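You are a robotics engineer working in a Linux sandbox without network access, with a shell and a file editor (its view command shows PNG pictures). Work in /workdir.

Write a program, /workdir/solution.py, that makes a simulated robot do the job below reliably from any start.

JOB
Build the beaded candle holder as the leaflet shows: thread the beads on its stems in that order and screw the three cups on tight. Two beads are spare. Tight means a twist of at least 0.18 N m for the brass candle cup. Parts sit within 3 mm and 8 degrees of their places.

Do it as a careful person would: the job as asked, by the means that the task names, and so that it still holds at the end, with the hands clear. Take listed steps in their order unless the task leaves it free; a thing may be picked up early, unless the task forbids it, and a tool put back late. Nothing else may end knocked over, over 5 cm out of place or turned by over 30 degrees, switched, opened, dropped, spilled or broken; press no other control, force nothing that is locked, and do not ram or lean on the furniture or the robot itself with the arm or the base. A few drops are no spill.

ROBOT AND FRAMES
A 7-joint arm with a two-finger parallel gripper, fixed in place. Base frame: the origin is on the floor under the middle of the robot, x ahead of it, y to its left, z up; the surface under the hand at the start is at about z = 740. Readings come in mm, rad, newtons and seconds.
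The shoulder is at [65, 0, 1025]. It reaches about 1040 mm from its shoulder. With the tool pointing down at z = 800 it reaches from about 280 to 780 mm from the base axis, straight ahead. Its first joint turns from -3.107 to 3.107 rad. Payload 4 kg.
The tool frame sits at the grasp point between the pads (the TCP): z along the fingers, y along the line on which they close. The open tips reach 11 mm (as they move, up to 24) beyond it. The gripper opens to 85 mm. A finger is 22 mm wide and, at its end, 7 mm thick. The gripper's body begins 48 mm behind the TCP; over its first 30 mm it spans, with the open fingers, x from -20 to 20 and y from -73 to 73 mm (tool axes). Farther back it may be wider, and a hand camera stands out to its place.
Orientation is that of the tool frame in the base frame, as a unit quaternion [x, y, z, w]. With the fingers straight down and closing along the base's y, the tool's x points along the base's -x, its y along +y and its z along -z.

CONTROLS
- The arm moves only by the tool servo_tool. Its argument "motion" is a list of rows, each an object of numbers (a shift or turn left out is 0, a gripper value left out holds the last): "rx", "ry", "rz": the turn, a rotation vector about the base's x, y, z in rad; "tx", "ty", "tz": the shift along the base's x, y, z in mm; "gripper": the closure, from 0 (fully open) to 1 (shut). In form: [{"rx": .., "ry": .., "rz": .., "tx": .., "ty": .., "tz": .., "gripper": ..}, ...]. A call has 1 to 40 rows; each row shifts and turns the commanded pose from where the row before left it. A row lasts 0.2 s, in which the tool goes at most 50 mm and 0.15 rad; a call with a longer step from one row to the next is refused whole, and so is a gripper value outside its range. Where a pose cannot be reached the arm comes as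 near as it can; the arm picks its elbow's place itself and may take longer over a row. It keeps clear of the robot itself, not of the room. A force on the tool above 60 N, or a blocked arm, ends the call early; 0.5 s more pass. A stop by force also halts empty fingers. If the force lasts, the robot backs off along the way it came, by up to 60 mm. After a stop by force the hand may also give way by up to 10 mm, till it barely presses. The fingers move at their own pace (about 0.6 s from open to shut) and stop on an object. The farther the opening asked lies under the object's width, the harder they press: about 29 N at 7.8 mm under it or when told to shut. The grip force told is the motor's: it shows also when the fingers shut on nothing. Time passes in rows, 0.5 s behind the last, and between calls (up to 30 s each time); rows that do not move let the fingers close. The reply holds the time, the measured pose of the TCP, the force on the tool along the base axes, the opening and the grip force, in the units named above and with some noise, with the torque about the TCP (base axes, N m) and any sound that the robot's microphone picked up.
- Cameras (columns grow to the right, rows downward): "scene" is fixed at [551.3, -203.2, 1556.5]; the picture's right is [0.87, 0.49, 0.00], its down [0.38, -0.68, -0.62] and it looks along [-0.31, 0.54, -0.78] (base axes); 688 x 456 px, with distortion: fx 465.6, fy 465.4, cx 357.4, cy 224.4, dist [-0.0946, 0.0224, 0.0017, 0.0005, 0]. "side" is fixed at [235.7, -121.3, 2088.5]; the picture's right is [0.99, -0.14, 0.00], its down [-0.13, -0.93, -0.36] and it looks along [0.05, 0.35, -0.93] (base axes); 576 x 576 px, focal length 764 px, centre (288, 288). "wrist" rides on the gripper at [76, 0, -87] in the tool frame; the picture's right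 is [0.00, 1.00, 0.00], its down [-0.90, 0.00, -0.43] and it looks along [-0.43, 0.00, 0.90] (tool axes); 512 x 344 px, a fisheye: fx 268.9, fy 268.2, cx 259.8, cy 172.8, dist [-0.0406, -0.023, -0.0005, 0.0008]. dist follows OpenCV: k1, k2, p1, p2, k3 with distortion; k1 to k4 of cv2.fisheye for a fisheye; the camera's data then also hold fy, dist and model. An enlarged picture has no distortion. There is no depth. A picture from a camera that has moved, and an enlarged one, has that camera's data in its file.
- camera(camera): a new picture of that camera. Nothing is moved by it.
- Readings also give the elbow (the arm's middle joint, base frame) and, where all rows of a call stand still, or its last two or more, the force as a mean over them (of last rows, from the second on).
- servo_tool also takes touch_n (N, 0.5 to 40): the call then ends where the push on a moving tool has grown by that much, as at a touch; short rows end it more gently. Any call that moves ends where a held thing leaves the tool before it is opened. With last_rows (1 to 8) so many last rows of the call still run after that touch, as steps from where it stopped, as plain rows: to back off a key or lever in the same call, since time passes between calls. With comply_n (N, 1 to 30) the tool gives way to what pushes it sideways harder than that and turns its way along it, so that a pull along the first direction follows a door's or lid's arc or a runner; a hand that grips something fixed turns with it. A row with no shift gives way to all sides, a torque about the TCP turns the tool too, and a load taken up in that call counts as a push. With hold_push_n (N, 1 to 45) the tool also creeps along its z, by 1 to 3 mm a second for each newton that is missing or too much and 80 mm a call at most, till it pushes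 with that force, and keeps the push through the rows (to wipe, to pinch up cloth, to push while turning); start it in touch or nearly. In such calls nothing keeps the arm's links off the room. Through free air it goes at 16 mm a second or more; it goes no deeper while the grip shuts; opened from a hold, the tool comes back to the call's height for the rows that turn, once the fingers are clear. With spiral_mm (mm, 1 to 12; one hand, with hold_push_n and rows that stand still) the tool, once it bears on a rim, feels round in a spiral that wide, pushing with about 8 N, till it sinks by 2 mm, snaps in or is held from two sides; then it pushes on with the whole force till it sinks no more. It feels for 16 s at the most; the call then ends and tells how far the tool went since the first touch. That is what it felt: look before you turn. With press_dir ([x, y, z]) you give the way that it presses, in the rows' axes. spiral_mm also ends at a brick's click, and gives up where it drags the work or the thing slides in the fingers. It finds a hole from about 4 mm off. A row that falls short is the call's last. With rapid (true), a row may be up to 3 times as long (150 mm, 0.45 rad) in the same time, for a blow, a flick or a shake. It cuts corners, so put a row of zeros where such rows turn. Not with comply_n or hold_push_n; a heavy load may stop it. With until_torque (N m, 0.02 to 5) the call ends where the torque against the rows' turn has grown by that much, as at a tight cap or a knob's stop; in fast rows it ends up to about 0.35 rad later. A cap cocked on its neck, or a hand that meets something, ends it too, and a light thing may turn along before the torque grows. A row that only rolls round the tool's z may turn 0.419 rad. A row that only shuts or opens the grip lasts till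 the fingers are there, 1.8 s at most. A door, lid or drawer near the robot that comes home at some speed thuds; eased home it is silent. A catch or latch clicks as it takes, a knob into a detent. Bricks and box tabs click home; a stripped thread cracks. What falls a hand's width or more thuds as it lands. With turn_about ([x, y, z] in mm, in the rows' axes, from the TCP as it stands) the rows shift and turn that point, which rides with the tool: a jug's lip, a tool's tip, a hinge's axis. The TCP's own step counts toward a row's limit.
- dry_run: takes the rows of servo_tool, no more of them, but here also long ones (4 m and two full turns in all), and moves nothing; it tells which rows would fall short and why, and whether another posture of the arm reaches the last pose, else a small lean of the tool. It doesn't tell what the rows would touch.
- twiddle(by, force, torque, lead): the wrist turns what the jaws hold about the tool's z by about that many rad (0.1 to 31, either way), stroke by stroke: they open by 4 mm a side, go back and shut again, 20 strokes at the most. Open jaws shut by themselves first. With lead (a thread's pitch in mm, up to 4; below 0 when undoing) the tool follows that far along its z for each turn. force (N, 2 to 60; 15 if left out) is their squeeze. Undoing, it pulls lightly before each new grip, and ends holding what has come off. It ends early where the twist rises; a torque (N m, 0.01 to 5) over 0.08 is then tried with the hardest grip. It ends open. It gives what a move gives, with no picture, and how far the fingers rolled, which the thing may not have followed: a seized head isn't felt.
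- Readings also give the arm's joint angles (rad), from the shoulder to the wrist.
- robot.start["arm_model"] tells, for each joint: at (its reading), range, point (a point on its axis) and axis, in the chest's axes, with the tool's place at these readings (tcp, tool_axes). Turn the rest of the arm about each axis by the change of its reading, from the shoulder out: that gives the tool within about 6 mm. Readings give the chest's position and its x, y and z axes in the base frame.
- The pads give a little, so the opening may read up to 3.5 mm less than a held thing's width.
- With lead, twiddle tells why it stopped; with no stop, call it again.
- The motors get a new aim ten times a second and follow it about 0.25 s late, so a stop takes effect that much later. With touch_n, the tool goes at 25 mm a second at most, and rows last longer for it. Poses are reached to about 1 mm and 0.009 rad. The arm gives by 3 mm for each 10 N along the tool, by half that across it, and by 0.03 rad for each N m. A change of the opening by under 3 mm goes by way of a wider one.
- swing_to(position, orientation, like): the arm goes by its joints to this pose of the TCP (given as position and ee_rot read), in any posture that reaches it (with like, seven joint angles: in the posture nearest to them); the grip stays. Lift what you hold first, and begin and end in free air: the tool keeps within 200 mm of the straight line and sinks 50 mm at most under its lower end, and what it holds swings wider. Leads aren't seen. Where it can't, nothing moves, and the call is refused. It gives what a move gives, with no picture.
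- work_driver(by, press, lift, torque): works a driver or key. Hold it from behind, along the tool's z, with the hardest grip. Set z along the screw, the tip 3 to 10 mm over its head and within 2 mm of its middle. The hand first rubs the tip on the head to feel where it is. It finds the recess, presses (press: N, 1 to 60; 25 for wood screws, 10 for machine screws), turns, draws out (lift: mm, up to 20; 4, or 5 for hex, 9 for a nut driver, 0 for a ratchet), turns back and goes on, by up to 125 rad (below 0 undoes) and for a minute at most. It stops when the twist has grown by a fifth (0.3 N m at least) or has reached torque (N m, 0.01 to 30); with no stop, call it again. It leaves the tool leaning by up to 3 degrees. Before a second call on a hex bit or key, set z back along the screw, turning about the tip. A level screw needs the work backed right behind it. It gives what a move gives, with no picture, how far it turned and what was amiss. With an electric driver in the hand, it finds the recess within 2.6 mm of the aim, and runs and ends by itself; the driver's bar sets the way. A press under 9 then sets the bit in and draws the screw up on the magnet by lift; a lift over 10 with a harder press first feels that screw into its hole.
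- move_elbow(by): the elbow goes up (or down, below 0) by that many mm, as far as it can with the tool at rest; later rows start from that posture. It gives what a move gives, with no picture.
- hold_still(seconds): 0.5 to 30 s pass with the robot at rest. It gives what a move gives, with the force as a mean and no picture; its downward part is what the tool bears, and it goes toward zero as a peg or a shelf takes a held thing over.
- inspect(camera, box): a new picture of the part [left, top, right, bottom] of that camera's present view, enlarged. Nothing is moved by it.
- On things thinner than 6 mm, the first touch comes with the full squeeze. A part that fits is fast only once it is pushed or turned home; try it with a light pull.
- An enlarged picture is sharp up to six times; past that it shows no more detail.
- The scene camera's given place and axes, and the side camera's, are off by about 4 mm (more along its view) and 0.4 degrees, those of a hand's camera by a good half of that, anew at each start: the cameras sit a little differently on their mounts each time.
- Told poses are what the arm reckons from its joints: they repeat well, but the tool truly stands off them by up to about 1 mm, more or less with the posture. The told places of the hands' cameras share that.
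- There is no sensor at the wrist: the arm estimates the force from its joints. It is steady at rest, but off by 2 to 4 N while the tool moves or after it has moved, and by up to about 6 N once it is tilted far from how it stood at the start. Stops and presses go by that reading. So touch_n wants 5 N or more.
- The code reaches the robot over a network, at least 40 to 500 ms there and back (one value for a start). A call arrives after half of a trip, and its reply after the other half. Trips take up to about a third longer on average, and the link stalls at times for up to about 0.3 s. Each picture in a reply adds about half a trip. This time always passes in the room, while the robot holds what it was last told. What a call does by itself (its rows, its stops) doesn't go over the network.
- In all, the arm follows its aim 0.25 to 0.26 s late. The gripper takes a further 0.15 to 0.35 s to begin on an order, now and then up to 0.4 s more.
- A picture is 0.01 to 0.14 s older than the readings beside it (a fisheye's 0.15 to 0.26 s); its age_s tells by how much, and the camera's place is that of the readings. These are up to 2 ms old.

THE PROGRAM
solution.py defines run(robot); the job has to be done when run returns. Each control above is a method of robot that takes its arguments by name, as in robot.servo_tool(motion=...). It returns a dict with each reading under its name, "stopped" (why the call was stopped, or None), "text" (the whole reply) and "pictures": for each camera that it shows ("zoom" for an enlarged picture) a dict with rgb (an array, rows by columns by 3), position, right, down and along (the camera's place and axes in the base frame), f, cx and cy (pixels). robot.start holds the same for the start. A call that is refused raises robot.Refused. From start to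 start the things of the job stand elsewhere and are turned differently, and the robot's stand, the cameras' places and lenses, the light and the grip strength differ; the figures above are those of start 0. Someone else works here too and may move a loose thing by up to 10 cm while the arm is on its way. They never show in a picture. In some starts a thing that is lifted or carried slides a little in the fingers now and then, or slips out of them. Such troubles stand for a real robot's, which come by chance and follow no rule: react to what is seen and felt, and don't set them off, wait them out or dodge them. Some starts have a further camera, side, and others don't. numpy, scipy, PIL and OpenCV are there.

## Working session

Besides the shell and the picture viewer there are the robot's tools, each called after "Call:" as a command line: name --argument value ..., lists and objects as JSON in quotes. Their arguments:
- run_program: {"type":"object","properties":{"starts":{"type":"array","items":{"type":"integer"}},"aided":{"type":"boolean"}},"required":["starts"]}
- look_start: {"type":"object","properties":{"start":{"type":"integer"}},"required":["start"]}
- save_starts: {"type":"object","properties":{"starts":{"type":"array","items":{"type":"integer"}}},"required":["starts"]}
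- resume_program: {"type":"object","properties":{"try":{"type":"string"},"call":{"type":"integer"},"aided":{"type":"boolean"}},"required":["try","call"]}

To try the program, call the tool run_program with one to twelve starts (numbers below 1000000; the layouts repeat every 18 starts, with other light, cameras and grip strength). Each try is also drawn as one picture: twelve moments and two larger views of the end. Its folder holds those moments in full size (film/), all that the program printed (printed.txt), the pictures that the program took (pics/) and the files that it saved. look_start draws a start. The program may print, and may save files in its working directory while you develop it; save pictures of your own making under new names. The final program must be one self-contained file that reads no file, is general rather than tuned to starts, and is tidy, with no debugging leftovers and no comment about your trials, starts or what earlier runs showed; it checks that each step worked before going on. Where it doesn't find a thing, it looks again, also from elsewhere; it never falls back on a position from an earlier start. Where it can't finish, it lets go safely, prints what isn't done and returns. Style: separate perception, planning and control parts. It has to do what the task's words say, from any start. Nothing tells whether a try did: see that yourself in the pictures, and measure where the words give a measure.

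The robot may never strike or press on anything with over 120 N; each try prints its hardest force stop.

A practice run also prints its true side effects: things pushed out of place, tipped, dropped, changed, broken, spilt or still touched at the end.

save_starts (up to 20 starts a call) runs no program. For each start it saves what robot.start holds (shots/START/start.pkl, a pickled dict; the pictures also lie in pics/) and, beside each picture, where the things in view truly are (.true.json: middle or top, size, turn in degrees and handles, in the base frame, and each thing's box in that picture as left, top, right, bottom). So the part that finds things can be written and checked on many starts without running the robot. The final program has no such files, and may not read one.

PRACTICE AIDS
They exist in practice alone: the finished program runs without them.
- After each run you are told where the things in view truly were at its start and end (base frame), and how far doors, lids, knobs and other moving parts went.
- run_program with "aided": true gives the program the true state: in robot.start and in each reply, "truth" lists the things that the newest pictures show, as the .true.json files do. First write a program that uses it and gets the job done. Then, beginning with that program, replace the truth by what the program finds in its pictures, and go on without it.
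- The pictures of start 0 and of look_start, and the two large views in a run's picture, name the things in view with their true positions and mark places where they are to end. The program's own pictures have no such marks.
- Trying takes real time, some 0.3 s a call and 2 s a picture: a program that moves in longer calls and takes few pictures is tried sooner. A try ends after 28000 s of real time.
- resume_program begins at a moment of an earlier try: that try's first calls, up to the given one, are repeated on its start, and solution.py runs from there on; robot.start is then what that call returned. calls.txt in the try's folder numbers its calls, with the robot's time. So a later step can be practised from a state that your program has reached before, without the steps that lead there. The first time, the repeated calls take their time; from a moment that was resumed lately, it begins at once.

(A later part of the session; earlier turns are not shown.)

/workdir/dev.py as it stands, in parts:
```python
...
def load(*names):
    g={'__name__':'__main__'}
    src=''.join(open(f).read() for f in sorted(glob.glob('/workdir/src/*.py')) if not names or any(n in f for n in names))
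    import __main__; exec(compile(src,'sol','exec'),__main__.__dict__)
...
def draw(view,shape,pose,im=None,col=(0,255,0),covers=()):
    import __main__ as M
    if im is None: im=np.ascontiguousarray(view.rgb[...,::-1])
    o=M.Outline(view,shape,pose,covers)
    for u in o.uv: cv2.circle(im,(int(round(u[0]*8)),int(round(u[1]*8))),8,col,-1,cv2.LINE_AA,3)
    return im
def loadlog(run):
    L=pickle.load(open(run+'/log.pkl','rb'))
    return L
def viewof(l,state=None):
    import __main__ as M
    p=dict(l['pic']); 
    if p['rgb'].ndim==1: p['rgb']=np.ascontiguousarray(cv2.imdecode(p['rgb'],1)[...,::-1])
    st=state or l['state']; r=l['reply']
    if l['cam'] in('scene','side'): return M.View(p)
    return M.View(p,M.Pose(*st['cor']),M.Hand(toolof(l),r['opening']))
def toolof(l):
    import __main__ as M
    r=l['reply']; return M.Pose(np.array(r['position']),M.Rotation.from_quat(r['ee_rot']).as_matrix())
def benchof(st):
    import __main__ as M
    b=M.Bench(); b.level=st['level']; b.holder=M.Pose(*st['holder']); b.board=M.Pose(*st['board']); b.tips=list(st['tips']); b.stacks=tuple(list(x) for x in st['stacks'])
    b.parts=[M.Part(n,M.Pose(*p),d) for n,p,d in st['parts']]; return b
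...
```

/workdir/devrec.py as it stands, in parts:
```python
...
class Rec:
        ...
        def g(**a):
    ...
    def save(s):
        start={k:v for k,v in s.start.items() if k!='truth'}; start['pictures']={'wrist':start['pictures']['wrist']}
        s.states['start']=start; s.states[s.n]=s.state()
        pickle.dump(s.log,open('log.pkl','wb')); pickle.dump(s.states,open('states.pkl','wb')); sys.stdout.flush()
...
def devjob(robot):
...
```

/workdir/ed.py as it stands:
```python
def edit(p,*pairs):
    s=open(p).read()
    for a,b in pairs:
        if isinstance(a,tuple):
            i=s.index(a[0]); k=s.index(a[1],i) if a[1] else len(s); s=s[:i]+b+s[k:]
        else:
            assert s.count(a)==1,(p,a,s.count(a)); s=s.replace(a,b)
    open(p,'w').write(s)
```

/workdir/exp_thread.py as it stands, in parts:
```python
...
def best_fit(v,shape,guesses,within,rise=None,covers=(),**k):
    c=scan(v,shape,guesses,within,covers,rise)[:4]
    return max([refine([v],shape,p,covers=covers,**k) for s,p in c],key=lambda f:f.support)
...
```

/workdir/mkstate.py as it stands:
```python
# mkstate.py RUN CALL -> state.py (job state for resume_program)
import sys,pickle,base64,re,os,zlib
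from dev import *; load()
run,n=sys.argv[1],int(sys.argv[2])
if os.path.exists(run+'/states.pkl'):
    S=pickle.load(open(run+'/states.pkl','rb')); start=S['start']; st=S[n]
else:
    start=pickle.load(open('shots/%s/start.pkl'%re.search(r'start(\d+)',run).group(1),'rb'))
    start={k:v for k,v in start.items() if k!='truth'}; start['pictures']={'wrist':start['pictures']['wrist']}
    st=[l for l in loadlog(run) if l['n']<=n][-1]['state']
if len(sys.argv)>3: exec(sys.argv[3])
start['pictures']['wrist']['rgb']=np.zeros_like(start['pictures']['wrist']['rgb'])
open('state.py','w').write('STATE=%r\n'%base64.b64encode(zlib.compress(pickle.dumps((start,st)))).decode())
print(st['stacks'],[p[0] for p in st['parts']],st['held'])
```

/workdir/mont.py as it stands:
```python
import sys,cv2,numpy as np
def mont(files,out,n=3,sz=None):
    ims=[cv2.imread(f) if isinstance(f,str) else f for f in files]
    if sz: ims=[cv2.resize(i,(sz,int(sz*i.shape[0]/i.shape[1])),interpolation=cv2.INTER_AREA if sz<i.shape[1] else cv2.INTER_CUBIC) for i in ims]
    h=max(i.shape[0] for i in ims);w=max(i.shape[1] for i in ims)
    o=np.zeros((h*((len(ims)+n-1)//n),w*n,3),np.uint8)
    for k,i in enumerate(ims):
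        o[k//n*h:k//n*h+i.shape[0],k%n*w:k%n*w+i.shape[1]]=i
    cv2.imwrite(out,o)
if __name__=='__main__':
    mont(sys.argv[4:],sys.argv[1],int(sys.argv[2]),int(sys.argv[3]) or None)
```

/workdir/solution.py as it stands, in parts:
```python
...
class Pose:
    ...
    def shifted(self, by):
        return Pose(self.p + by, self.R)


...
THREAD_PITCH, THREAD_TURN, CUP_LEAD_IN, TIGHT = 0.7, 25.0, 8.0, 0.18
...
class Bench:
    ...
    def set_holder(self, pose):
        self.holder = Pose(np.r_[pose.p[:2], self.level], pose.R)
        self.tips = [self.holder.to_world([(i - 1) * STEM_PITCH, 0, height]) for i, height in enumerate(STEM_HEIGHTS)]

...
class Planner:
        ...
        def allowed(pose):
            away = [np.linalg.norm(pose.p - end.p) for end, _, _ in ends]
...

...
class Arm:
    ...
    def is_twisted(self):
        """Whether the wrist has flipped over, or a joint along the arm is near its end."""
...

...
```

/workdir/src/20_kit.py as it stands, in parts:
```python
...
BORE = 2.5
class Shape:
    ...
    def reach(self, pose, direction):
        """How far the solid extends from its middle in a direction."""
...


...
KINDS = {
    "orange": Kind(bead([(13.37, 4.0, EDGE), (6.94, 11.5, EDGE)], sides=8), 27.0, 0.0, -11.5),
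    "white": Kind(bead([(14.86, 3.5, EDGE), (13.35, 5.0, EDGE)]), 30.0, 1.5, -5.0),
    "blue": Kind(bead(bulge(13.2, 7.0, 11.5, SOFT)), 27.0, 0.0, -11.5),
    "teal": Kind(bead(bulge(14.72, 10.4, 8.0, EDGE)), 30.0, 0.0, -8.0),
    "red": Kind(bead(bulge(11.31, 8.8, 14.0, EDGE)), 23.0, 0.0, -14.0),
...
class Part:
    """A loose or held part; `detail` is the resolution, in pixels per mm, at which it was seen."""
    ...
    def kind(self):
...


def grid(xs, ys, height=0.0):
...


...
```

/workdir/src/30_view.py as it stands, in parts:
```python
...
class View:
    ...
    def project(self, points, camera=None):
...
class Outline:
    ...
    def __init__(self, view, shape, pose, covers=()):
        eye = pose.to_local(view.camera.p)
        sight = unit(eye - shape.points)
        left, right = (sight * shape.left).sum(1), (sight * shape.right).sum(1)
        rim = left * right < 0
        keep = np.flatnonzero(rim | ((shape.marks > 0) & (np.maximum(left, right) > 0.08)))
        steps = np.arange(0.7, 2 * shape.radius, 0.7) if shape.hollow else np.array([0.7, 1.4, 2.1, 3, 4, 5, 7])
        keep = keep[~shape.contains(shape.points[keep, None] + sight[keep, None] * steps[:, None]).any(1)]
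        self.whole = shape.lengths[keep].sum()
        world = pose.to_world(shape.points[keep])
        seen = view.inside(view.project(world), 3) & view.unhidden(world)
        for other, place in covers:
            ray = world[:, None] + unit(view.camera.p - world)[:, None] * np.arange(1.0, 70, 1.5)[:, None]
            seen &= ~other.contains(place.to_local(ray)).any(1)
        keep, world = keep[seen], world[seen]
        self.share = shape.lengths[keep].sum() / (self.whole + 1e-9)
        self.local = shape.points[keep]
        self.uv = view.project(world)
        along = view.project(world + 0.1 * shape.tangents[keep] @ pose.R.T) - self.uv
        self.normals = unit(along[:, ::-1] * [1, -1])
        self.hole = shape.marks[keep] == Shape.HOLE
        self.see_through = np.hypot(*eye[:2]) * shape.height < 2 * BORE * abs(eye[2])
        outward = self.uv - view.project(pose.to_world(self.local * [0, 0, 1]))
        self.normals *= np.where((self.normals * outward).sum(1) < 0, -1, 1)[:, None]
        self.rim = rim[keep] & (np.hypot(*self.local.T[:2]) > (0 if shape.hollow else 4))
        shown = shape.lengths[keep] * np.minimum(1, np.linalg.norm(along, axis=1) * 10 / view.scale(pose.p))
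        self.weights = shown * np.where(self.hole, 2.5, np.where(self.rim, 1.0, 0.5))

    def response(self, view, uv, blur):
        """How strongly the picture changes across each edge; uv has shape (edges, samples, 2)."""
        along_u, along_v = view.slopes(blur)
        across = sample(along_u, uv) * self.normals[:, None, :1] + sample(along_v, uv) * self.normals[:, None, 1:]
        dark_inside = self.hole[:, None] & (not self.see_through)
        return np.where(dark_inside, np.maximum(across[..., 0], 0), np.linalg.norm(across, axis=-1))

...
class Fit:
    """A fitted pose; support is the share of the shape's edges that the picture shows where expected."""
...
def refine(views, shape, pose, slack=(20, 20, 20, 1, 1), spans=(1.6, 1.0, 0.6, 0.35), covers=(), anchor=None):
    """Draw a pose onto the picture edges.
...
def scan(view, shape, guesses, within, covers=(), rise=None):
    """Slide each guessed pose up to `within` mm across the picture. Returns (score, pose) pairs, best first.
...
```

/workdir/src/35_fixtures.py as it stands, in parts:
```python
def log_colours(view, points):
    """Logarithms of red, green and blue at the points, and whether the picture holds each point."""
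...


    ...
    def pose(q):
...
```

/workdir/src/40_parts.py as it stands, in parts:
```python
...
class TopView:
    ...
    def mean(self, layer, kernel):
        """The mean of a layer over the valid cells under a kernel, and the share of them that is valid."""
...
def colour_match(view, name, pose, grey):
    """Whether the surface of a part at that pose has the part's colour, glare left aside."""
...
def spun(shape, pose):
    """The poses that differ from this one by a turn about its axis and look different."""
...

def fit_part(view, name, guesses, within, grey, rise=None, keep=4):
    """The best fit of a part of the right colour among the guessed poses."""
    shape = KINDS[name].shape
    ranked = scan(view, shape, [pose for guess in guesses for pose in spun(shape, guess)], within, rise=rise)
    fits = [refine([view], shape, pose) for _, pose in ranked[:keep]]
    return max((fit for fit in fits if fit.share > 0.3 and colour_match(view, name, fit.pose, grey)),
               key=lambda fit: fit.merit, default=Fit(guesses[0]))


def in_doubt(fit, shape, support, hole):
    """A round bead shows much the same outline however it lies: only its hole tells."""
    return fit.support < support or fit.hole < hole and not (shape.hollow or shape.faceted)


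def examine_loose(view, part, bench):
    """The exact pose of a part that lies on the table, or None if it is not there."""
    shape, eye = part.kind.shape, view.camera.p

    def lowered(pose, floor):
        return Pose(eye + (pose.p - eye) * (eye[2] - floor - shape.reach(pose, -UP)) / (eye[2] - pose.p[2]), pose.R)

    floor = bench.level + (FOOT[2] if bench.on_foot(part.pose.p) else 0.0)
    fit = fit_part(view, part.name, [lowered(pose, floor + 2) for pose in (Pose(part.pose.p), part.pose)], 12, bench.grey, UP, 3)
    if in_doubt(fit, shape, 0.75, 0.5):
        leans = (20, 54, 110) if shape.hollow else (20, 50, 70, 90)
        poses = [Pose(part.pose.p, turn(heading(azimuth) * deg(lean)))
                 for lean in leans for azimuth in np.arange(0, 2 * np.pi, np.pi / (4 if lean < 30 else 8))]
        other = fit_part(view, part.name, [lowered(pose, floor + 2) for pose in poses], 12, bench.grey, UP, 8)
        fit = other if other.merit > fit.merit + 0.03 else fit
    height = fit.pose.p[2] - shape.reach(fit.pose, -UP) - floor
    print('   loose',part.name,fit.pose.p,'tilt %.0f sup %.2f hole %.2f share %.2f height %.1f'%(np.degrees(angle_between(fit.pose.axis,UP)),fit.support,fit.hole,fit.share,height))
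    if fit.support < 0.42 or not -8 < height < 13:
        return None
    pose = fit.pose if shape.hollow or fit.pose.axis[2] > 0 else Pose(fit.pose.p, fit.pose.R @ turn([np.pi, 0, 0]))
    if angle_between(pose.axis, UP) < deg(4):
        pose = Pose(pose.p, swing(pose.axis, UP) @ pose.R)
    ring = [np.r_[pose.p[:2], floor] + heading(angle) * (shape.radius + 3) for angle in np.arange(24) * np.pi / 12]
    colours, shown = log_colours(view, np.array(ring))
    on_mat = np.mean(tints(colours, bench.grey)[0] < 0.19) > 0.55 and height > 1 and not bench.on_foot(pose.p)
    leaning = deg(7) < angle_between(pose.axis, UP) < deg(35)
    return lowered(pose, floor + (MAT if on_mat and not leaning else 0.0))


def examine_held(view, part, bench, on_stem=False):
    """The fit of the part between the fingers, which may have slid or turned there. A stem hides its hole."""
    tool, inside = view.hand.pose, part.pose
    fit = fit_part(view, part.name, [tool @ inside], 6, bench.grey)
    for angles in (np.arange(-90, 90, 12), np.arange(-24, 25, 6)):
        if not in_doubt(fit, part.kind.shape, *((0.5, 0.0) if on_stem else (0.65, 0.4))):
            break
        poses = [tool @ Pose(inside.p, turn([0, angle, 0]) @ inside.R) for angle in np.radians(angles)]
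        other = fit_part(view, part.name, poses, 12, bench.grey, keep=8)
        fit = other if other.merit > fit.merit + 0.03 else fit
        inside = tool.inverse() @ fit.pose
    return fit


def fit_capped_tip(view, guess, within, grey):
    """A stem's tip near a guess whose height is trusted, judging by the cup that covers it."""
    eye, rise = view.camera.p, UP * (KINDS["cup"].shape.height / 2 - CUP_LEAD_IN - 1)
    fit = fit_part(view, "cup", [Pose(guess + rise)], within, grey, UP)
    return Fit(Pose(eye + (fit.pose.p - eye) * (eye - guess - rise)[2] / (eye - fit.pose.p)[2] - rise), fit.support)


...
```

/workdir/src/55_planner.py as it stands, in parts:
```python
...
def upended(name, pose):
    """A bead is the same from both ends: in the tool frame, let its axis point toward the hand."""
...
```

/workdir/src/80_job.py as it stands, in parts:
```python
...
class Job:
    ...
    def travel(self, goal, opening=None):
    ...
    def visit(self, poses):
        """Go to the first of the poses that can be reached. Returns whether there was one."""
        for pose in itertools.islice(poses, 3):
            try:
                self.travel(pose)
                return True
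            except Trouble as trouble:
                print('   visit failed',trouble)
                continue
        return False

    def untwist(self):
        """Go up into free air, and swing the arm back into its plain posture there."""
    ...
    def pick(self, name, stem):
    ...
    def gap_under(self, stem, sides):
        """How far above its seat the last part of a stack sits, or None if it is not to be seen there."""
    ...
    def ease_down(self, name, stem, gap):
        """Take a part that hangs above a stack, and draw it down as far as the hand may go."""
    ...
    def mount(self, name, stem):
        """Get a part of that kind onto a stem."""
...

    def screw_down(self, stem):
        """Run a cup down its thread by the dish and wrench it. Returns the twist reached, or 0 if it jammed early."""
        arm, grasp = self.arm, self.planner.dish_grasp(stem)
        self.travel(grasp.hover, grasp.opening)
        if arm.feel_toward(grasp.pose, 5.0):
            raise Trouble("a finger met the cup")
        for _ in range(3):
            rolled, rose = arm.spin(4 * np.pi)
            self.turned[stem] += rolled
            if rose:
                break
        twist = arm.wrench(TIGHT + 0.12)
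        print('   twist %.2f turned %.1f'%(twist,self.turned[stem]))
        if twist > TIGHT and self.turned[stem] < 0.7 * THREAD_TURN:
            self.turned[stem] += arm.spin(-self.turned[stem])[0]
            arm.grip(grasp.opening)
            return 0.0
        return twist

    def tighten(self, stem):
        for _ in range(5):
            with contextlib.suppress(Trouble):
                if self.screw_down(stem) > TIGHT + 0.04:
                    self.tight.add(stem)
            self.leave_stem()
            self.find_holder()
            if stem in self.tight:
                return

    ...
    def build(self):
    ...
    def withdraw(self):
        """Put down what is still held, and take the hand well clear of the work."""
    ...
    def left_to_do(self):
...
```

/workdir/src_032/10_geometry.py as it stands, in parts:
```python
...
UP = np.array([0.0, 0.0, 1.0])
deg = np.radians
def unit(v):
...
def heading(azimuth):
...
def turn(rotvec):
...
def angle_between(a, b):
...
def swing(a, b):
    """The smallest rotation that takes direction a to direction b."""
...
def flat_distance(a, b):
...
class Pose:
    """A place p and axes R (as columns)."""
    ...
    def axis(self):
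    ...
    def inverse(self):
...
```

View /workdir/v/a.png

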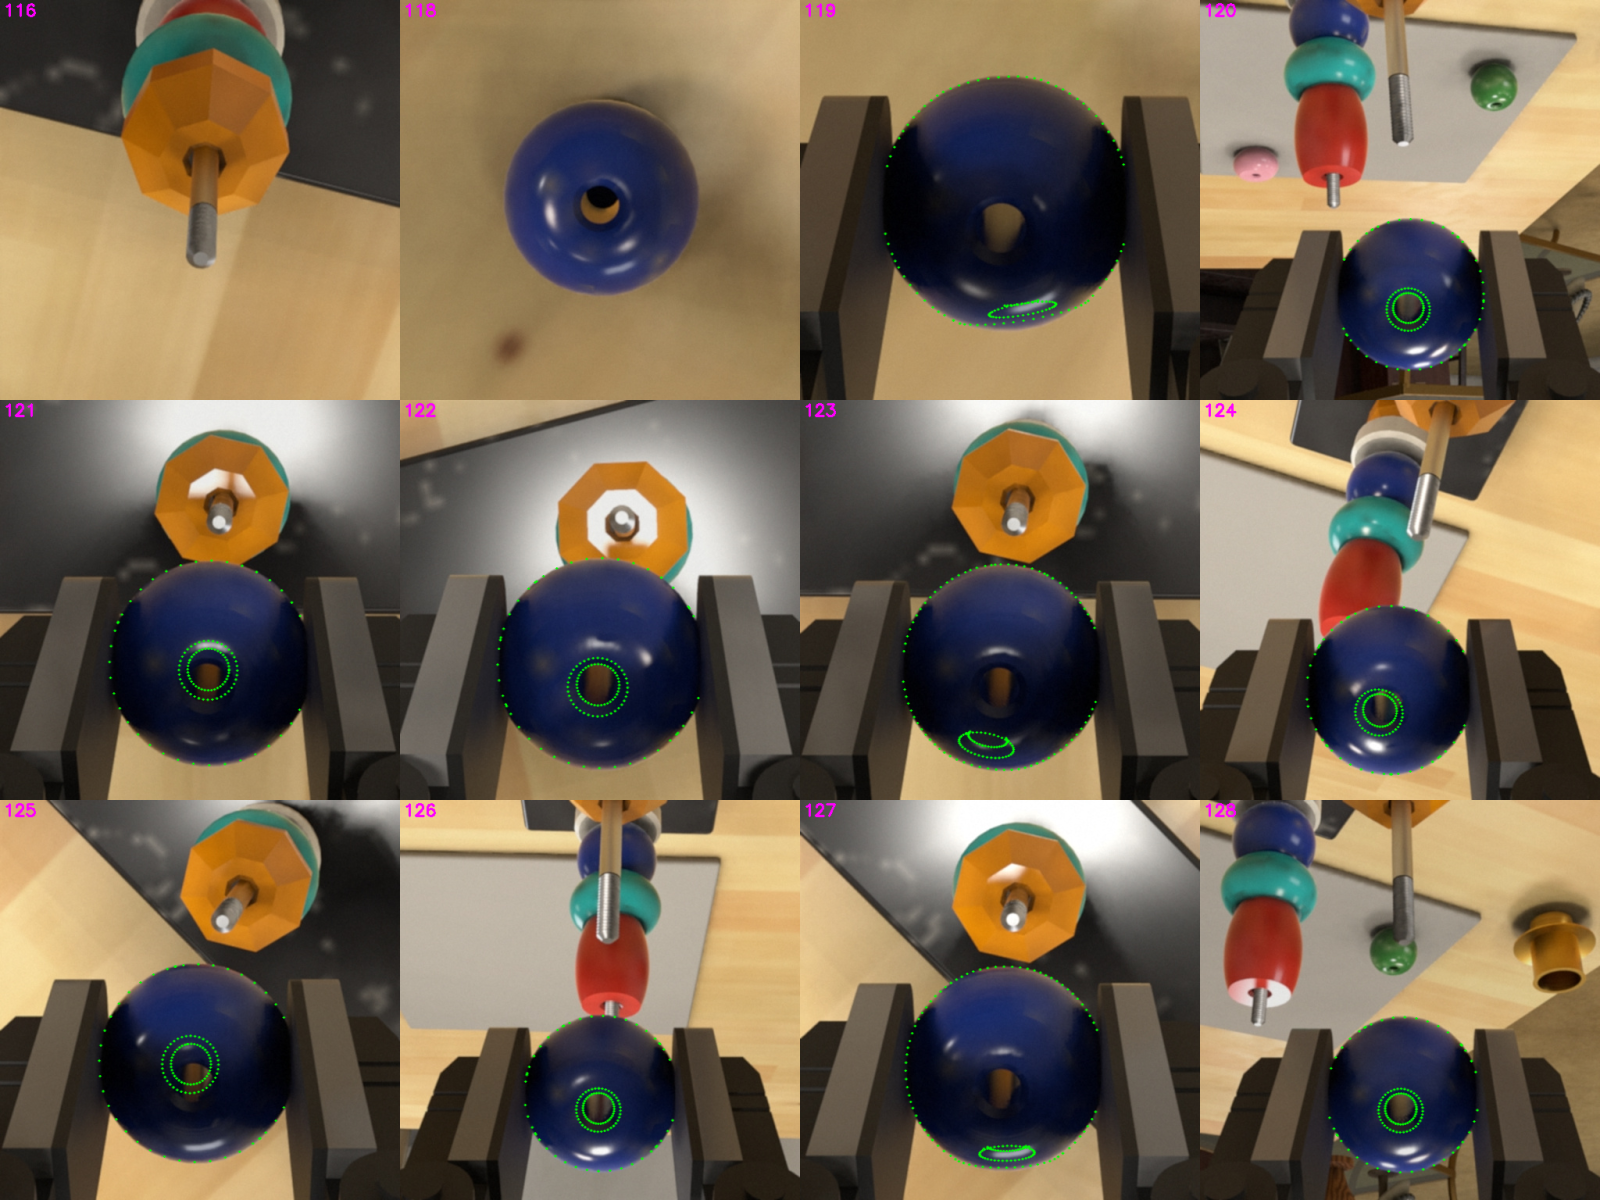

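```bash
cd /workdir && cp -r src src_033 && python3 - <<'E'
from ed import edit
edit('src/30_view.py',
("""        self.see_through = np.hypot(*eye[:2]) * shape.height < 2 * BORE * abs(eye[2])
""","""        self.end_on = abs(unit(eye)[2]) > np.cos(deg(27))
"""),
("""        \"\"\"How strongly the picture changes across each edge; uv has shape (edges, samples, 2).\"\"\"
""","""        \"\"\"How strongly the picture changes across each edge; uv has shape (edges, samples, 2).

        A hole is dark, unless it is seen end on and lets the light through.
        \"\"\"
"""),
("(not self.see_through)","(not self.end_on)"))
edit('src/40_parts.py',
("""        fit = other if other.merit > fit.merit + 0.03 else fit
        inside = tool.inverse() @ fit.pose
""","""        turned = np.arccos(min(1.0, abs(other.pose.axis @ fit.pose.axis)))
        fit = other if other.merit > fit.merit + 0.03 + 0.1 * turned else fit
        inside = tool.inverse() @ fit.pose
"""))
E
cat > t23.py <<'E'
from dev import *; load()
import types
old=types.ModuleType('old'); sys.modules['old']=old
exec(compile(''.join(open(f).read() for f in sorted(glob.glob('/workdir/src_033/*.py'))),'old','exec'),old.__dict__)
for run in sys.argv[1:]:
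    L=loadlog(run); chain=None
    for i,l in enumerate(L):
        st=l['state']
        if not st or not st['held']:
            if chain and (max(x[0] for x in chain[2]+chain[3])>5): print(run[-2:],i,chain[0].name,'tilt %.0f'%t0,'new',' '.join('%.0f(%.2f,%.2f)'%x for x in chain[2]),'| old',' '.join('%.0f(%.2f,%.2f)'%x for x in chain[3]))
            chain=None; continue
        if l['cam']!='zoom' or st['held'][0] in('cup',): continue
        b=benchof(st); b.grey=st['grey']; v=viewof(l); tool=toolof(l)
        if chain is None:
            h=Pose(*st['held'][1]); t0=np.degrees(angle_between(h.axis,-UP))
            if t0<7 and st['held'][0]!='blue': chain=False
            else: chain=[Part(st['held'][0],h),old.Part(st['held'][0],h),[],[]]
        if not chain: continue
        for k,fn in ((0,examine_held),(1,old.examine_held)):
            h=chain[k]; on=min(flat_distance((tool@h.pose).p,t) for t in b.tips)<5
            f=fn(v,h,b,on); a=upended(h.name,tool.inverse()@f.pose)
            chain[2+k].append((np.degrees(angle_between(a.axis,h.pose.axis)),f.support,f.hole))
            if f.support>.42: h.pose=a
E
python3 t23.py runs/033_start{71,70,67,66,64} runs/030_start{21,32,29} > /tmp/a.txt & python3 t23.py runs/033_start{45,54,55,61,62} runs/032_start{51,42,41} > /tmp/b.txt; wait; cat /tmp/a.txt /tmp/b.txt
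```

```text
71 131 blue tilt 21 new 1(0.84,0.80) 1(0.75,0.70) 1(0.78,0.65) 0(0.80,0.73) 1(0.85,0.79) 1(0.76,0.67) 1(0.81,0.75) 0(0.81,0.72) 1(0.79,0.75) 2(0.79,0.66) 2(0.79,0.73) 1(0.66,0.43) | old 62(0.68,0.79) 7(0.64,0.00) 62(0.67,0.39) 7(0.66,0.42) 49(0.75,0.43) 43(0.63,0.32) 6(0.66,0.33) 2(0.72,0.41) 56(0.69,0.72) 56(0.70,0.39) 2(0.68,0.41) 4(0.66,0.43)
21 137 blue tilt 43 new 1(0.90,0.87) 1(0.83,0.82) 6(0.68,0.56) | old 1(0.90,0.87) 1(0.83,0.82) 6(0.68,0.56)
32 119 blue tilt 79 new 6(0.82,0.00) 10(0.83,0.00) 1(0.80,0.00) | old 6(0.82,0.00) 10(0.83,0.00) 1(0.80,0.00)
41 73 blue tilt 6 new 1(0.77,0.64) 6(0.75,0.73) 0(0.80,0.65) 0(0.66,0.36) | old 1(0.77,0.64) 6(0.75,0.73) 0(0.80,0.65) 0(0.66,0.36)
```

```bash
cd /workdir && cat > t24.py <<'E'
from dev import *; load()
import types,io,contextlib
old=types.ModuleType('old'); sys.modules['old']=old
exec(compile(''.join(open(f).read() for f in sorted(glob.glob('/workdir/src_032/*.py'))),'old','exec'),old.__dict__)
for run in sys.argv[1:]:
    L=loadlog(run); n=0
    for i,l in enumerate(L):
        st=l['state']
        if not st or st['held'] or l['cam']!='zoom' or L[i-1]['cam']!='wrist' or not st['parts'] or l['reply']['position'][2]>880: continue
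        b=benchof(st); b.grey=st['grey']; v=viewof(l)
        p=min(b.parts,key=lambda p:np.linalg.norm(v.project(p.pose.p)-v.size/2))
        s=io.StringIO()
        with contextlib.redirect_stdout(s): a=examine_loose(v,p,b); c=old.examine_loose(v,old.Part(p.name,p.pose),b)
        n+=1
        if (a is None)!=(c is None) or a and (np.linalg.norm(a.p-c.p)>.7 or abs(a.axis@c.axis)<np.cos(deg(3))): print(run,i,s.getvalue())
    print(run,n)
E
python3 t24.py runs/033_start{71,61} runs/030_start{21,32,29} > /tmp/a.txt & python3 t24.py runs/033_start{64,70} runs/032_start{51,45,41} > /tmp/b.txt; wait; cat /tmp/a.txt /tmp/b.txt; for s in 45 71; do grep -B5 -A8 "fingers missed" runs/033_start$s/log.txt | cut -c1-140; done
```

```text
runs/033_start71 20
runs/033_start61 21
runs/030_start21 21
runs/030_start32 113    loose blue [230.8  815.16 754.54] tilt 83 sup 0.69 hole 0.42 share 1.00 height 1.4
   loose blue [230.79 815.19 754.52] tilt 76 sup 0.75 hole 0.55 share 1.00 height 1.4

runs/030_start32 24
runs/030_start29 26
runs/033_start64 19
runs/033_start70 20
runs/032_start51 21
runs/032_start45 14
runs/032_start41 20
  settled black 1 1.5310847664917835 t 160.9
== white 0 call 101
   loose white [431.90 167.75 746.69] tilt 0 sup 0.82 hole 0.81 share 1.00 height 1.6
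   grasp cost 0.3 tilt 0 swivel -0
   grip 0.0 26.4 [-0.08 -0.19 -0.62]
  TROUBLE the fingers missed the white part
   loose white [561.18 228.29 751.69] tilt 0 sup 0.82 hole 0.81 share 1.00 height 6.6
   grasp cost 0.3 tilt 0 swivel -0
   grip 29.6 35.7 [-0.43 -0.70 -0.32]
   held [ 1.11 -0.21 19.14] [ 0.00 -0.00 -1.00] moved 1.0 0deg sup 0.78 hole 0.78 share 0.90
   held [ 1.62 -0.30 18.68] [ 0.01  0.00 -1.00] moved 0.7 0deg sup 0.80 hole 0.82 share 0.90
   tip [ 0.14  0.04 -0.00] sup 0.61 share 1.00 tilt 0 depth 52
   held [ 1.43  0.01 18.37] [ 0.00 -0.00 -1.00] moved 0.5 0deg sup 0.72 hole 0.25 share 0.87
   inserted depth 52.5 of 52.0 [ 0.51 -0.22] lean 0.4 [1.2, -0.4, 0.8]
  settled white 0 0.7455259878599501 t 199.2
== white 2 call 120
   loose white [464.83 260.49 751.73] tilt 0 sup 0.76 hole 0.68 share 1.00 height 6.7
   grasp cost 0.3 tilt 0 swivel -0
   grip 0.0 26.3 [-0.57 -0.49  0.08]
  TROUBLE the fingers missed the white part
  TROUBLE the white part is no longer where it was
   loose white [437.18 211.07 751.62] tilt 0 sup 0.76 hole 0.67 share 1.00 height 6.6
   grasp cost 0.2 tilt 0 swivel -0
   grip 29.6 32.8 [-0.47 -0.23 -0.22]
   held [ 1.14  0.05 19.59] [-0.00 -0.01 -1.00] moved 0.8 0deg sup 0.73 hole 0.77 share 0.87
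   held [ 1.10  0.66 19.04] [-0.00 -0.00 -1.00] moved 0.8 0deg sup 0.76 hole 0.71 share 0.90
   tip [ 0.29  0.18 -0.00] sup 0.61 share 1.00 tilt 0 depth 52
   held [ 1.30  0.25 18.84] [-0.01 -0.01 -1.00] moved 0.5 0deg sup 0.67 hole 0.19 share 0.90
```

```bash
cd /workdir && cat > t25.py <<'E'
from dev import *; load()
from mont import mont
L=loadlog('runs/030_start32'); l=L[113]; st=l['state']; b=benchof(st); b.grey=st['grey']; v=viewof(l)
p=min(b.parts,key=lambda p:np.linalg.norm(v.project(p.pose.p)-v.size/2)); sh=p.kind.shape; print(p.pose.axis)
eye=v.camera.p
def lowered(pose, floor): return Pose(eye + (pose.p - eye) * (eye[2] - floor - sh.reach(pose, -UP)) / (eye[2] - pose.p[2]), pose.R)
poses = [lowered(Pose(p.pose.p, turn(heading(azimuth) * deg(lean))),742) for lean in (20,50,70,90) for azimuth in np.arange(0, 2 * np.pi, np.pi / (4 if lean < 30 else 8))]
ims=[np.ascontiguousarray(v.rgb[...,::-1])]
for s,q in scan(v,sh,poses,12,rise=UP)[:10]:
    f=refine([v],sh,q); print('%.2f'%s,q.axis,'->',f.pose.axis,'%.2f %.2f'%(f.support,f.hole),'view angle %.0f'%np.degrees(np.arccos(abs(unit(eye-f.pose.p)@f.pose.axis)))); ims.append(draw(v,sh,f.pose))
mont(ims[:8],'v/a.png',4,330)
E
python3 t25.py
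```

```text
[ 0.58 -0.8   0.12]
0.72 [0.66 0.66 0.34] -> [0.46 0.83 0.33] 0.63 0.20 view angle 72
0.71 [-0.94  0.    0.34] -> [-0.95  0.11  0.3 ] 0.62 0.03 view angle 70
0.70 [0.29 0.71 0.64] -> [0.31 0.83 0.47] 0.65 0.16 view angle 72
0.68 [-0.71  0.29  0.64] -> [-0.72  0.49  0.48] 0.64 0.01 view angle 62
0.68 [-0.87 -0.36  0.34] -> [-0.75 -0.49  0.44] 0.59 0.10 view angle 74
0.68 [0.92 0.38 0.  ] -> [0.98 0.18 0.07] 0.56 0.16 view angle 73
0.68 [-0.92 -0.38  0.  ] -> [-0.98 -0.17 -0.08] 0.56 0.15 view angle 72
0.66 [0.   0.34 0.94] -> [0.12 0.03 0.99] 0.66 0.01 view angle 61
0.65 [0.54 0.54 0.64] -> [0.62 0.25 0.74] 0.58 0.02 view angle 66
0.65 [-0.77  0.    0.64] -> [-0.72 -0.03  0.69] 0.69 0.00 view angle 87
```

View /workdir/v/a.png

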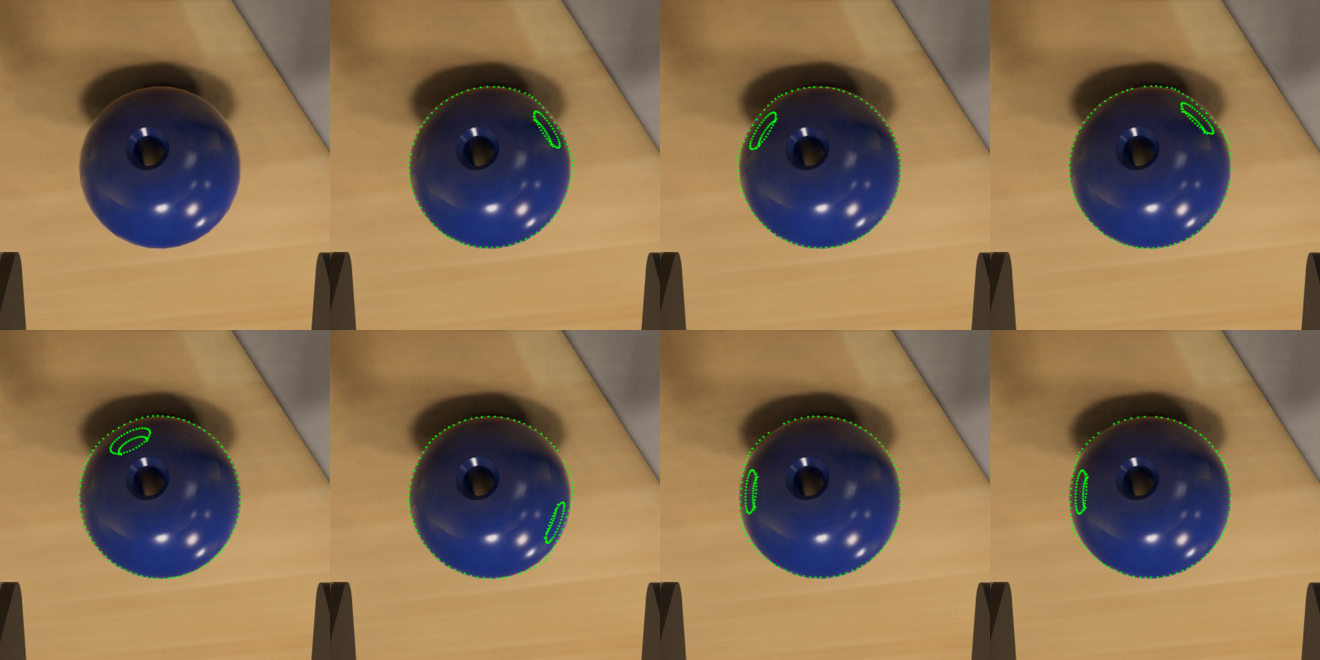

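```bash
cd /workdir && python3 - <<'E'
from ed import edit
edit('src/40_parts.py',
(("def fit_part","def in_doubt"),'''def best_fit(view, name, poses, grey):
    """The best fit of a part of the right colour that starts from one of the poses."""
    fits = [refine([view], KINDS[name].shape, pose) for pose in poses]
    return max((fit for fit in fits if fit.share > 0.3 and colour_match(view, name, fit.pose, grey)),
               key=lambda fit: fit.merit, default=None)


def fit_part(view, name, guesses, within, grey, rise=None, keep=4):
    """The best fit of a part within so many mm of the guessed poses."""
    shape = KINDS[name].shape
    ranked = scan(view, shape, [pose for guess in guesses for pose in spun(shape, guess)], within, rise=rise)
    return best_fit(view, name, [pose for _, pose in ranked[:keep]], grey) or Fit(guesses[0])


def fit_by_hole(view, name, middle, grey):
    """The best fit of a bead that is turned about its middle until its hole lies on a ring in the picture."""
    shape, poses = KINDS[name].shape, []
    if shape.hollow or shape.faceted:
        return Fit(Pose(middle))
    leans = grid(*[np.radians(np.arange(-72, 73, 3))] * 2).reshape(-1, 3)
    leans = leans[np.linalg.norm(leans, axis=1) < deg(73)]
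    axes = swing(UP, view.camera.p - middle) @ turn(leans)
    ring = np.array([heading(angle) for angle in np.arange(16) * np.pi / 8])
    inner, outer = (log_colours(view, middle + (ring * radius + UP * (shape.high - 1)) @ axes.transpose(0, 2, 1))[0]
                    for radius in (BORE - 0.6, BORE + 0.6))
    contrast = np.linalg.norm(inner - outer, axis=-1)
    scores = (contrast ** 2 / (contrast ** 2 + 0.3 ** 2)).mean(1)
    for _ in range(3):
        best = scores.argmax()
        poses.append(Pose(middle, axes[best]))
        scores[np.linalg.norm(leans - leans[best], axis=1) < deg(15)] = 0
    return best_fit(view, name, poses, grey) or Fit(Pose(middle))


'''),
("""        fit = other if other.merit > fit.merit + 0.03 else fit
    height""","""        other = better(other, fit_by_hole(view, part.name, max(fit, other, key=lambda f: f.merit).pose.p, bench.grey))
        fit = better(fit, other, 0.03)
    height"""),
(("def examine_held","def fit_capped_tip"),'''def examine_held(view, part, bench, on_stem=False):
    """The fit of the part between the fingers, which may have slid or turned there. A stem hides its hole."""
    tool, inside = view.hand.pose, part.pose
    fit = fit_part(view, part.name, [tool @ inside], 6, bench.grey)
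    for angles in (np.arange(-90, 90, 12), np.arange(-24, 25, 6)):
        if not in_doubt(fit, part.kind.shape, *((0.5, 0.0) if on_stem else (0.65, 0.4))):
            break
        poses = [tool @ Pose(inside.p, turn([0, angle, 0]) @ inside.R) for angle in np.radians(angles)]
        other = fit_part(view, part.name, poses, 12, bench.grey, keep=8)
        other = better(other, fit_by_hole(view, part.name, better(fit, other).pose.p, bench.grey))
        turned = np.arccos(min(1.0, abs(other.pose.axis @ fit.pose.axis)))
        fit = better(fit, other, 0.03 + 0.1 * turned)
        inside = tool.inverse() @ fit.pose
    return fit


'''),
("max(fit, other, key=lambda f: f.merit).pose.p","better(fit, other).pose.p"),
("def in_doubt(",'''def better(fit, other, margin=0.0):
    """The other fit if it beats the first by the margin, else the first."""
    return other if other.merit > fit.merit + margin else fit


def in_doubt('''))
E
cat > t26.py <<'E'
from dev import *; load()
import io,contextlib
# loose pictures: with the logged prior vs. with an upright prior;  held pictures: with the logged prior vs. one turned by 50 deg
for run in sys.argv[1:]:
    L=loadlog(run); n=m=0
    for i,l in enumerate(L):
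        st=l['state']
        if not st or l['cam']!='zoom' or not st['board'] : continue
        b=benchof(st); b.grey=st['grey']; v=viewof(l)
        if st['held']:
            if st['held'][0] not in('blue',): continue
            h=Part(st['held'][0],Pose(*st['held'][1])); tool=toolof(l)
            if min(flat_distance((tool@h.pose).p,t) for t in b.tips)<5: continue
            f=examine_held(v,h,b); g=examine_held(v,Part(h.name,Pose(h.pose.p+[2,0,-2],turn([.1,-.7,0])@h.pose.R)),b); m+=1
            if abs(f.pose.axis@g.pose.axis)<np.cos(deg(5)): print(run[-2:],i,'held',h.pose.axis,upended('b',tool.inverse()@f.pose).axis,'%.2f %.2f'%(f.support,f.hole),upended('b',tool.inverse()@g.pose).axis,'%.2f %.2f'%(g.support,g.hole))
            continue
        if L[i-1]['cam']!='wrist' or not st['parts'] or l['reply']['position'][2]>880: continue
        p=min(b.parts,key=lambda p:np.linalg.norm(v.project(p.pose.p)-v.size/2))
        s=io.StringIO()
        with contextlib.redirect_stdout(s): a=examine_loose(v,p,b); c=examine_loose(v,Part(p.name,Pose(p.pose.p)),b)
        n+=1
        if a is None or c is None or a.axis[2]<.99 or abs(a.axis@c.axis)<np.cos(deg(3)): print(run[-2:],i,a and a.axis,c and c.axis,s.getvalue().replace('\n',' |').replace('loose','').replace('share 1.00','')[:230])
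    print(run,n,m)
E
python3 t26.py runs/033_start{71,61} runs/030_start{21,32,29} > /tmp/a.txt & python3 t26.py runs/033_start{64,70} runs/032_start{51,45,41,42} > /tmp/b.txt; wait; cat /tmp/a.txt /tmp/b.txt | tr -s ' '
```

```text
71 120 held [-0.65 0.07 -0.76] [ 0.37 -0.01 -0.93] 0.74 0.69 [ 0.32 0.07 -0.94] 0.65 0.43
71 121 held [ 0.38 -0. -0.93] [ 0.35 -0.02 -0.94] 0.79 0.64 [ 0.21 -0.04 -0.98] 0.71 0.54
71 123 held [ 0.34 -0.02 -0.94] [ 0.35 -0.02 -0.94] 0.85 0.79 [ 0.86 0.07 -0.51] 0.65 0.31
71 124 held [-0.42 -0.16 -0.89] [ 0.36 -0.02 -0.93] 0.76 0.66 [ 0.32 -0.13 -0.94] 0.65 0.41
runs/033_start71 20 15
61 48 [-0.27 0.26 0.93] [-0.27 0.26 0.93] white [478.39 373.9 751.38] tilt 22 sup 0.79 hole 0.77 height 1.7 | white [478.39 373.9 751.38] tilt 22 sup 0.79 hole 0.77 height 1.7 |
61 50 [-0.27 0.27 0.93] [-0.27 0.27 0.93] white [478.01 373.49 751.33] tilt 22 sup 0.76 hole 0.76 height 1.7 | white [478.01 373.49 751.33] tilt 22 sup 0.77 hole 0.76 height 1.7 |
61 63 held [ 0. 0. -1.] [-0. -0. -1.] 0.85 0.75 [ 0.57 0.05 -0.82] 0.72 0.41
61 80 [ 0.2 -0.22 0.95] [ 0.2 -0.22 0.95] teal [604.36 202.17 752.35] tilt 17 sup 0.79 hole 0.76 height 1.6 | teal [604.36 202.17 752.35] tilt 17 sup 0.79 hole 0.76 height 1.6 |
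61 82 [ 0.22 -0.21 0.95] [ 0.22 -0.21 0.95] teal [603.7 201.88 751.11] tilt 17 sup 0.82 hole 0.74 height 0.4 | teal [603.71 201.88 751.1 ] tilt 17 sup 0.82 hole 0.74 height 0.3 |
runs/033_start61 21 6
runs/030_start21 21 6
32 109 [ 0.6 -0.8 0.09] [ 0.6 -0.8 0.09] blue [229.8 816.52 752.86] tilt 95 sup 0.73 hole 0.00 height -0.3 | blue [229.8 816.52 752.86] tilt 95 sup 0.73 hole 0.00 height -0.3 |
32 111 [ 0.58 -0.81 0.12] [ 0.56 -0.82 0.12] blue [230.05 816.44 752. ] tilt 83 sup 0.75 hole 0.00 height -1.2 | blue [230.03 816.42 752.04] tilt 83 sup 0.76 hole 0.00 height -1.2 |
32 113 [ 0.6 -0.77 0.23] [ 0.6 -0.77 0.23] blue [230.78 815.2 754.52] tilt 77 sup 0.80 hole 0.67 height 1.3 | blue [230.77 815.21 754.52] tilt 77 sup 0.80 hole 0.67 height 1.3 |
32 114 held [ 0.15 0.97 -0.2 ] [ 0.05 0.98 -0.21] 0.82 0.00 [-0.2 -0.98 -0.02] 0.82 0.00
32 120 [-0.29 -0.93 0.23] [-0.29 -0.93 0.23] blue [124.16 568.12 752.58] tilt 77 sup 0.81 hole 0.84 height -0.6 | blue [124.16 568.12 752.58] tilt 77 sup 0.81 hole 0.84 height -0.6 |
32 122 [-0.37 -0.86 0.35] [-0.37 -0.86 0.35] blue [123.8 568.05 753.35] tilt 69 sup 0.77 hole 0.00 height 0.1 | blue [123.8 568.05 753.35] tilt 69 sup 0.77 hole 0.00 height 0.1 |
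32 124 [-0.29 -0.93 0.24] [-0.29 -0.93 0.23] blue [124.16 567.99 753.1 ] tilt 76 sup 0.84 hole 0.80 height -0.1 | blue [124.13 567.91 753.24] tilt 77 sup 0.83 hole 0.76 height 0.1 |
runs/030_start32 24 9
29 72 held [-0.01 0. -1. ] [-0. 0.01 -1. ] 0.83 0.78 [ 0.63 0.06 -0.78] 0.69 0.43
29 77 held [-0. -0. -1.] [ 0.03 0.02 -1. ] 0.83 0.76 [ 0.58 0.1 -0.81] 0.68 0.45
29 112 [0.67 0.74 0.08] [0.67 0.74 0.08] red [564.38 342.77 750.65] tilt 85 sup 0.87 hole 0.80 height -0.7 | red [564.38 342.77 750.65] tilt 85 sup 0.87 hole 0.80 height -0.7 |
29 120 [0.68 0.73 0.08] [0.68 0.73 0.08] red [564.92 343.03 749.9 ] tilt 86 sup 0.85 hole 0.74 height -1.5 | red [564.95 343.06 749.82] tilt 95 sup 0.86 hole 0.75 height -1.6 |
29 207 None None cup [535.36 404.85 763.78] tilt 1 sup 0.33 hole 0.00 height 4.6 | cup [535.22 404.98 764.01] tilt 0 sup 0.32 hole 0.00 height 4.9 |
runs/030_start29 26 8
64 54 [-0.24 0.25 0.94] [-0.24 0.25 0.94] white [ 93.78 764.01 751.73] tilt 20 sup 0.75 hole 0.66 height 2.4 | white [ 93.78 764.01 751.73] tilt 20 sup 0.75 hole 0.66 height 2.4 |
64 78 [-0.22 -0.19 0.96] [-0.22 -0.19 0.96] teal [498.56 153.32 751.39] tilt 17 sup 0.80 hole 0.82 height 0.7 | teal [498.56 153.32 751.39] tilt 17 sup 0.80 hole 0.82 height 0.7 |
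runs/033_start64 19 6
70 58 [ 0.14 -0.14 0.98] [ 0.14 -0.14 0.98] white [187.37 500.89 749.01] tilt 11 sup 0.73 hole 0.81 height 1.5 | white [187.37 500.89 749.01] tilt 11 sup 0.73 hole 0.81 height 1.5 |
runs/033_start70 20 6
51 71 [0.71 0.7 0.08] [0.71 0.7 0.08] red [389.81 178.56 751.03] tilt 95 sup 0.88 hole 0.76 height -0.3 | red [389.81 178.56 751.03] tilt 95 sup 0.88 hole 0.76 height -0.3 |
51 73 [0.71 0.7 0.08] [0.71 0.7 0.08] red [390.8 179.22 752.17] tilt 86 sup 0.83 hole 0.73 height 0.8 | red [390.79 179.21 752.17] tilt 86 sup 0.84 hole 0.73 height 0.8 |
runs/032_start51 21 6
45 56 None None white [573.37 288.18 747.65] tilt 49 sup 0.33 hole 0.80 share 0.91 height -5.9 | white [573.37 288.18 747.65] tilt 49 sup 0.33 hole 0.80 share 0.91 height -5.9 |
runs/032_start45 14 4
41 41 [-0.15 -0.15 0.98] [-0.15 -0.15 0.98] white [488.48 68.34 747.03] tilt 12 sup 0.78 hole 0.74 height -0.7 | white [488.48 68.34 747.03] tilt 12 sup 0.78 hole 0.74 height -0.7 |
41 75 [0.79 0.6 0.08] [0.79 0.6 0.08] red [ 23.83 529.24 749.25] tilt 85 sup 0.85 hole 0.43 height -2.1 | red [ 23.83 529.24 749.25] tilt 85 sup 0.85 hole 0.43 height -2.1 |
41 77 [0.79 0.6 0.08] [0.79 0.6 0.08] red [ 22.69 529.79 751.17] tilt 85 sup 0.81 hole 0.70 height -0.2 | red [ 22.68 529.78 751.16] tilt 95 sup 0.82 hole 0.70 height -0.2 |
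runs/032_start41 20 7
42 41 [-0.31 0. 0.95] [-0.31 0. 0.95] white [ 414.75 -128.25 748.19] tilt 18 sup 0.78 hole 0.69 height -0.7 | white [ 414.75 -128.25 748.19] tilt 18 sup 0.78 hole 0.69 height -0.7 |
42 119 held [ 0.45 -0. -0.89] [ 0.43 0.03 -0.9 ] 0.67 0.45 [ 0.51 0.05 -0.86] 0.84 0.92
runs/032_start42 19 6
```

```bash
cd /workdir && sed -i 's/else (0.65, 0.4))):/else (0.65, 0.6))):/; s/if in_doubt(fit, shape, 0.75, 0.5):/if in_doubt(fit, shape, 0.75, 0.6):/' src/40_parts.py && grep -n "in_doubt(" src/40_parts.py && (python3 t26.py runs/033_start{71,61} runs/030_start29 | grep held > /tmp/a.txt & python3 t23.py runs/033_start{71,70,67,66,64,45} runs/030_start{21,32} > /tmp/b.txt; wait; cat /tmp/a.txt /tmp/b.txt | tr -s ' ' | cut -c1-250)
```

```text
196:def in_doubt(fit, shape, support, hole):
210:    if in_doubt(fit, shape, 0.75, 0.6):
236:        if not in_doubt(fit, part.kind.shape, *((0.5, 0.0) if on_stem else (0.65, 0.6))):
71 120 held [-0.65 0.07 -0.76] [ 0.37 -0.01 -0.93] 0.74 0.69 [ 0.32 0.07 -0.94] 0.65 0.43
71 121 held [ 0.38 -0. -0.93] [ 0.35 -0.02 -0.94] 0.79 0.64 [ 0.21 -0.04 -0.98] 0.71 0.54
71 123 held [ 0.34 -0.02 -0.94] [ 0.35 -0.02 -0.94] 0.85 0.79 [ 0.86 0.07 -0.51] 0.65 0.31
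71 131 blue tilt 21 new 1(0.84,0.80) 1(0.75,0.70) 1(0.78,0.65) 0(0.80,0.73) 1(0.85,0.79) 1(0.76,0.67) 1(0.81,0.75) 0(0.81,0.72) 1(0.79,0.75) 2(0.79,0.66) 2(0.79,0.73) 1(0.66,0.43) | old 62(0.68,0.79) 7(0.64,0.00) 62(0.67,0.39) 7(0.66,0.42) 49(0.75,0.
21 137 blue tilt 43 new 1(0.90,0.87) 1(0.83,0.82) 6(0.68,0.56) | old 1(0.90,0.87) 1(0.83,0.82) 6(0.68,0.56)
32 119 blue tilt 79 new 6(0.82,0.00) 10(0.83,0.00) 1(0.80,0.00) | old 6(0.82,0.00) 10(0.83,0.00) 1(0.80,0.00)
```

```bash
cd /workdir && python3 - <<'E'
from ed import edit
edit('src/80_job.py',
("""            try:
                self.travel(pose)
                return True
            except Trouble as trouble:
                print('   visit failed',trouble)
                continue
""","""            with contextlib.suppress(Trouble):
                self.travel(pose)
                return True
            print('   visit failed')
"""),
("""    def screw_down(self, stem):
        \"\"\"Run a cup down its thread by the dish and wrench it. Returns the twist reached, or 0 if it jammed early.\"\"\"
""","""    def screw_down(self, stem, may_undo):
        \"\"\"Run a cup down its thread by the dish and wrench it. Returns the twist that it is left with.

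        A cup that binds long before the thread's end sits askew, and is backed off if that is allowed.
        \"\"\"
"""),
("        if twist > TIGHT and self.turned[stem] < 0.7 * THREAD_TURN:","        if may_undo and twist > TIGHT and self.turned[stem] < 0.7 * THREAD_TURN:"),
("""        for _ in range(5):
            with contextlib.suppress(Trouble):
                if self.screw_down(stem) > TIGHT + 0.04:""","""        \"\"\"Screw a cup tight, and measure the holder afterwards, since the twist may have shifted it.\"\"\"
        for attempt in range(5):
            with contextlib.suppress(Trouble):
                if self.screw_down(stem, may_undo=attempt < 2) > TIGHT + 0.04:"""))
E
cat > build.sh <<'E'
#!/bin/sh
# ./build.sh exp.py  -> dev build ;  ./build.sh -> final
cd /workdir; if [ -n "$1" ]; then cat src/*.py devrec.py "$@" > solution.py; else cat src/*.py | grep -v "^ *print('" > solution.py; fi
python3 -c "import solution" && wc -l solution.py
E
cat > exp2.py <<'E'
def run(robot):
    j,robot=devjob(robot)
    try:
        print('## untwist'); j.untwist(); print(j.arm.reply['joint angles'],j.arm.is_twisted())
        print('## ease_down'); n=j.bench.stacks[0].pop(); j.ease_down(n,0,4.0); j.bench.stacks[0].append(n); print('gap',j.gap_under(0,2))
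        print('## jam'); j.mount('cup',0); j.turned[0]-=12; j.tighten(0); print(j.tight,j.turned)
        print('## holder lost'); j.bench.set_holder(j.bench.holder.shifted(np.array([35.,-30,0])))
        j.mount('cup',2); j.tighten(2)
        print('## give up holding'); j.pick('cup',1)
        j.withdraw(); print('LEFT',j.left_to_do(),j.held,j.arm.opening)
    except Exception: traceback.print_exc(file=sys.stdout)
    robot.save()
E
python3 mkstate.py runs/033_start54 336; ./build.sh state.py exp2.py
```

```text
[['orange', 'white', 'blue', 'teal', 'red'], ['black', 'white', 'red', 'teal', 'orange', 'blue'], ['orange', 'white', 'blue', 'teal', 'red']] ['cup', 'pink', 'cup', 'green', 'cup'] None
2072 solution.py
```

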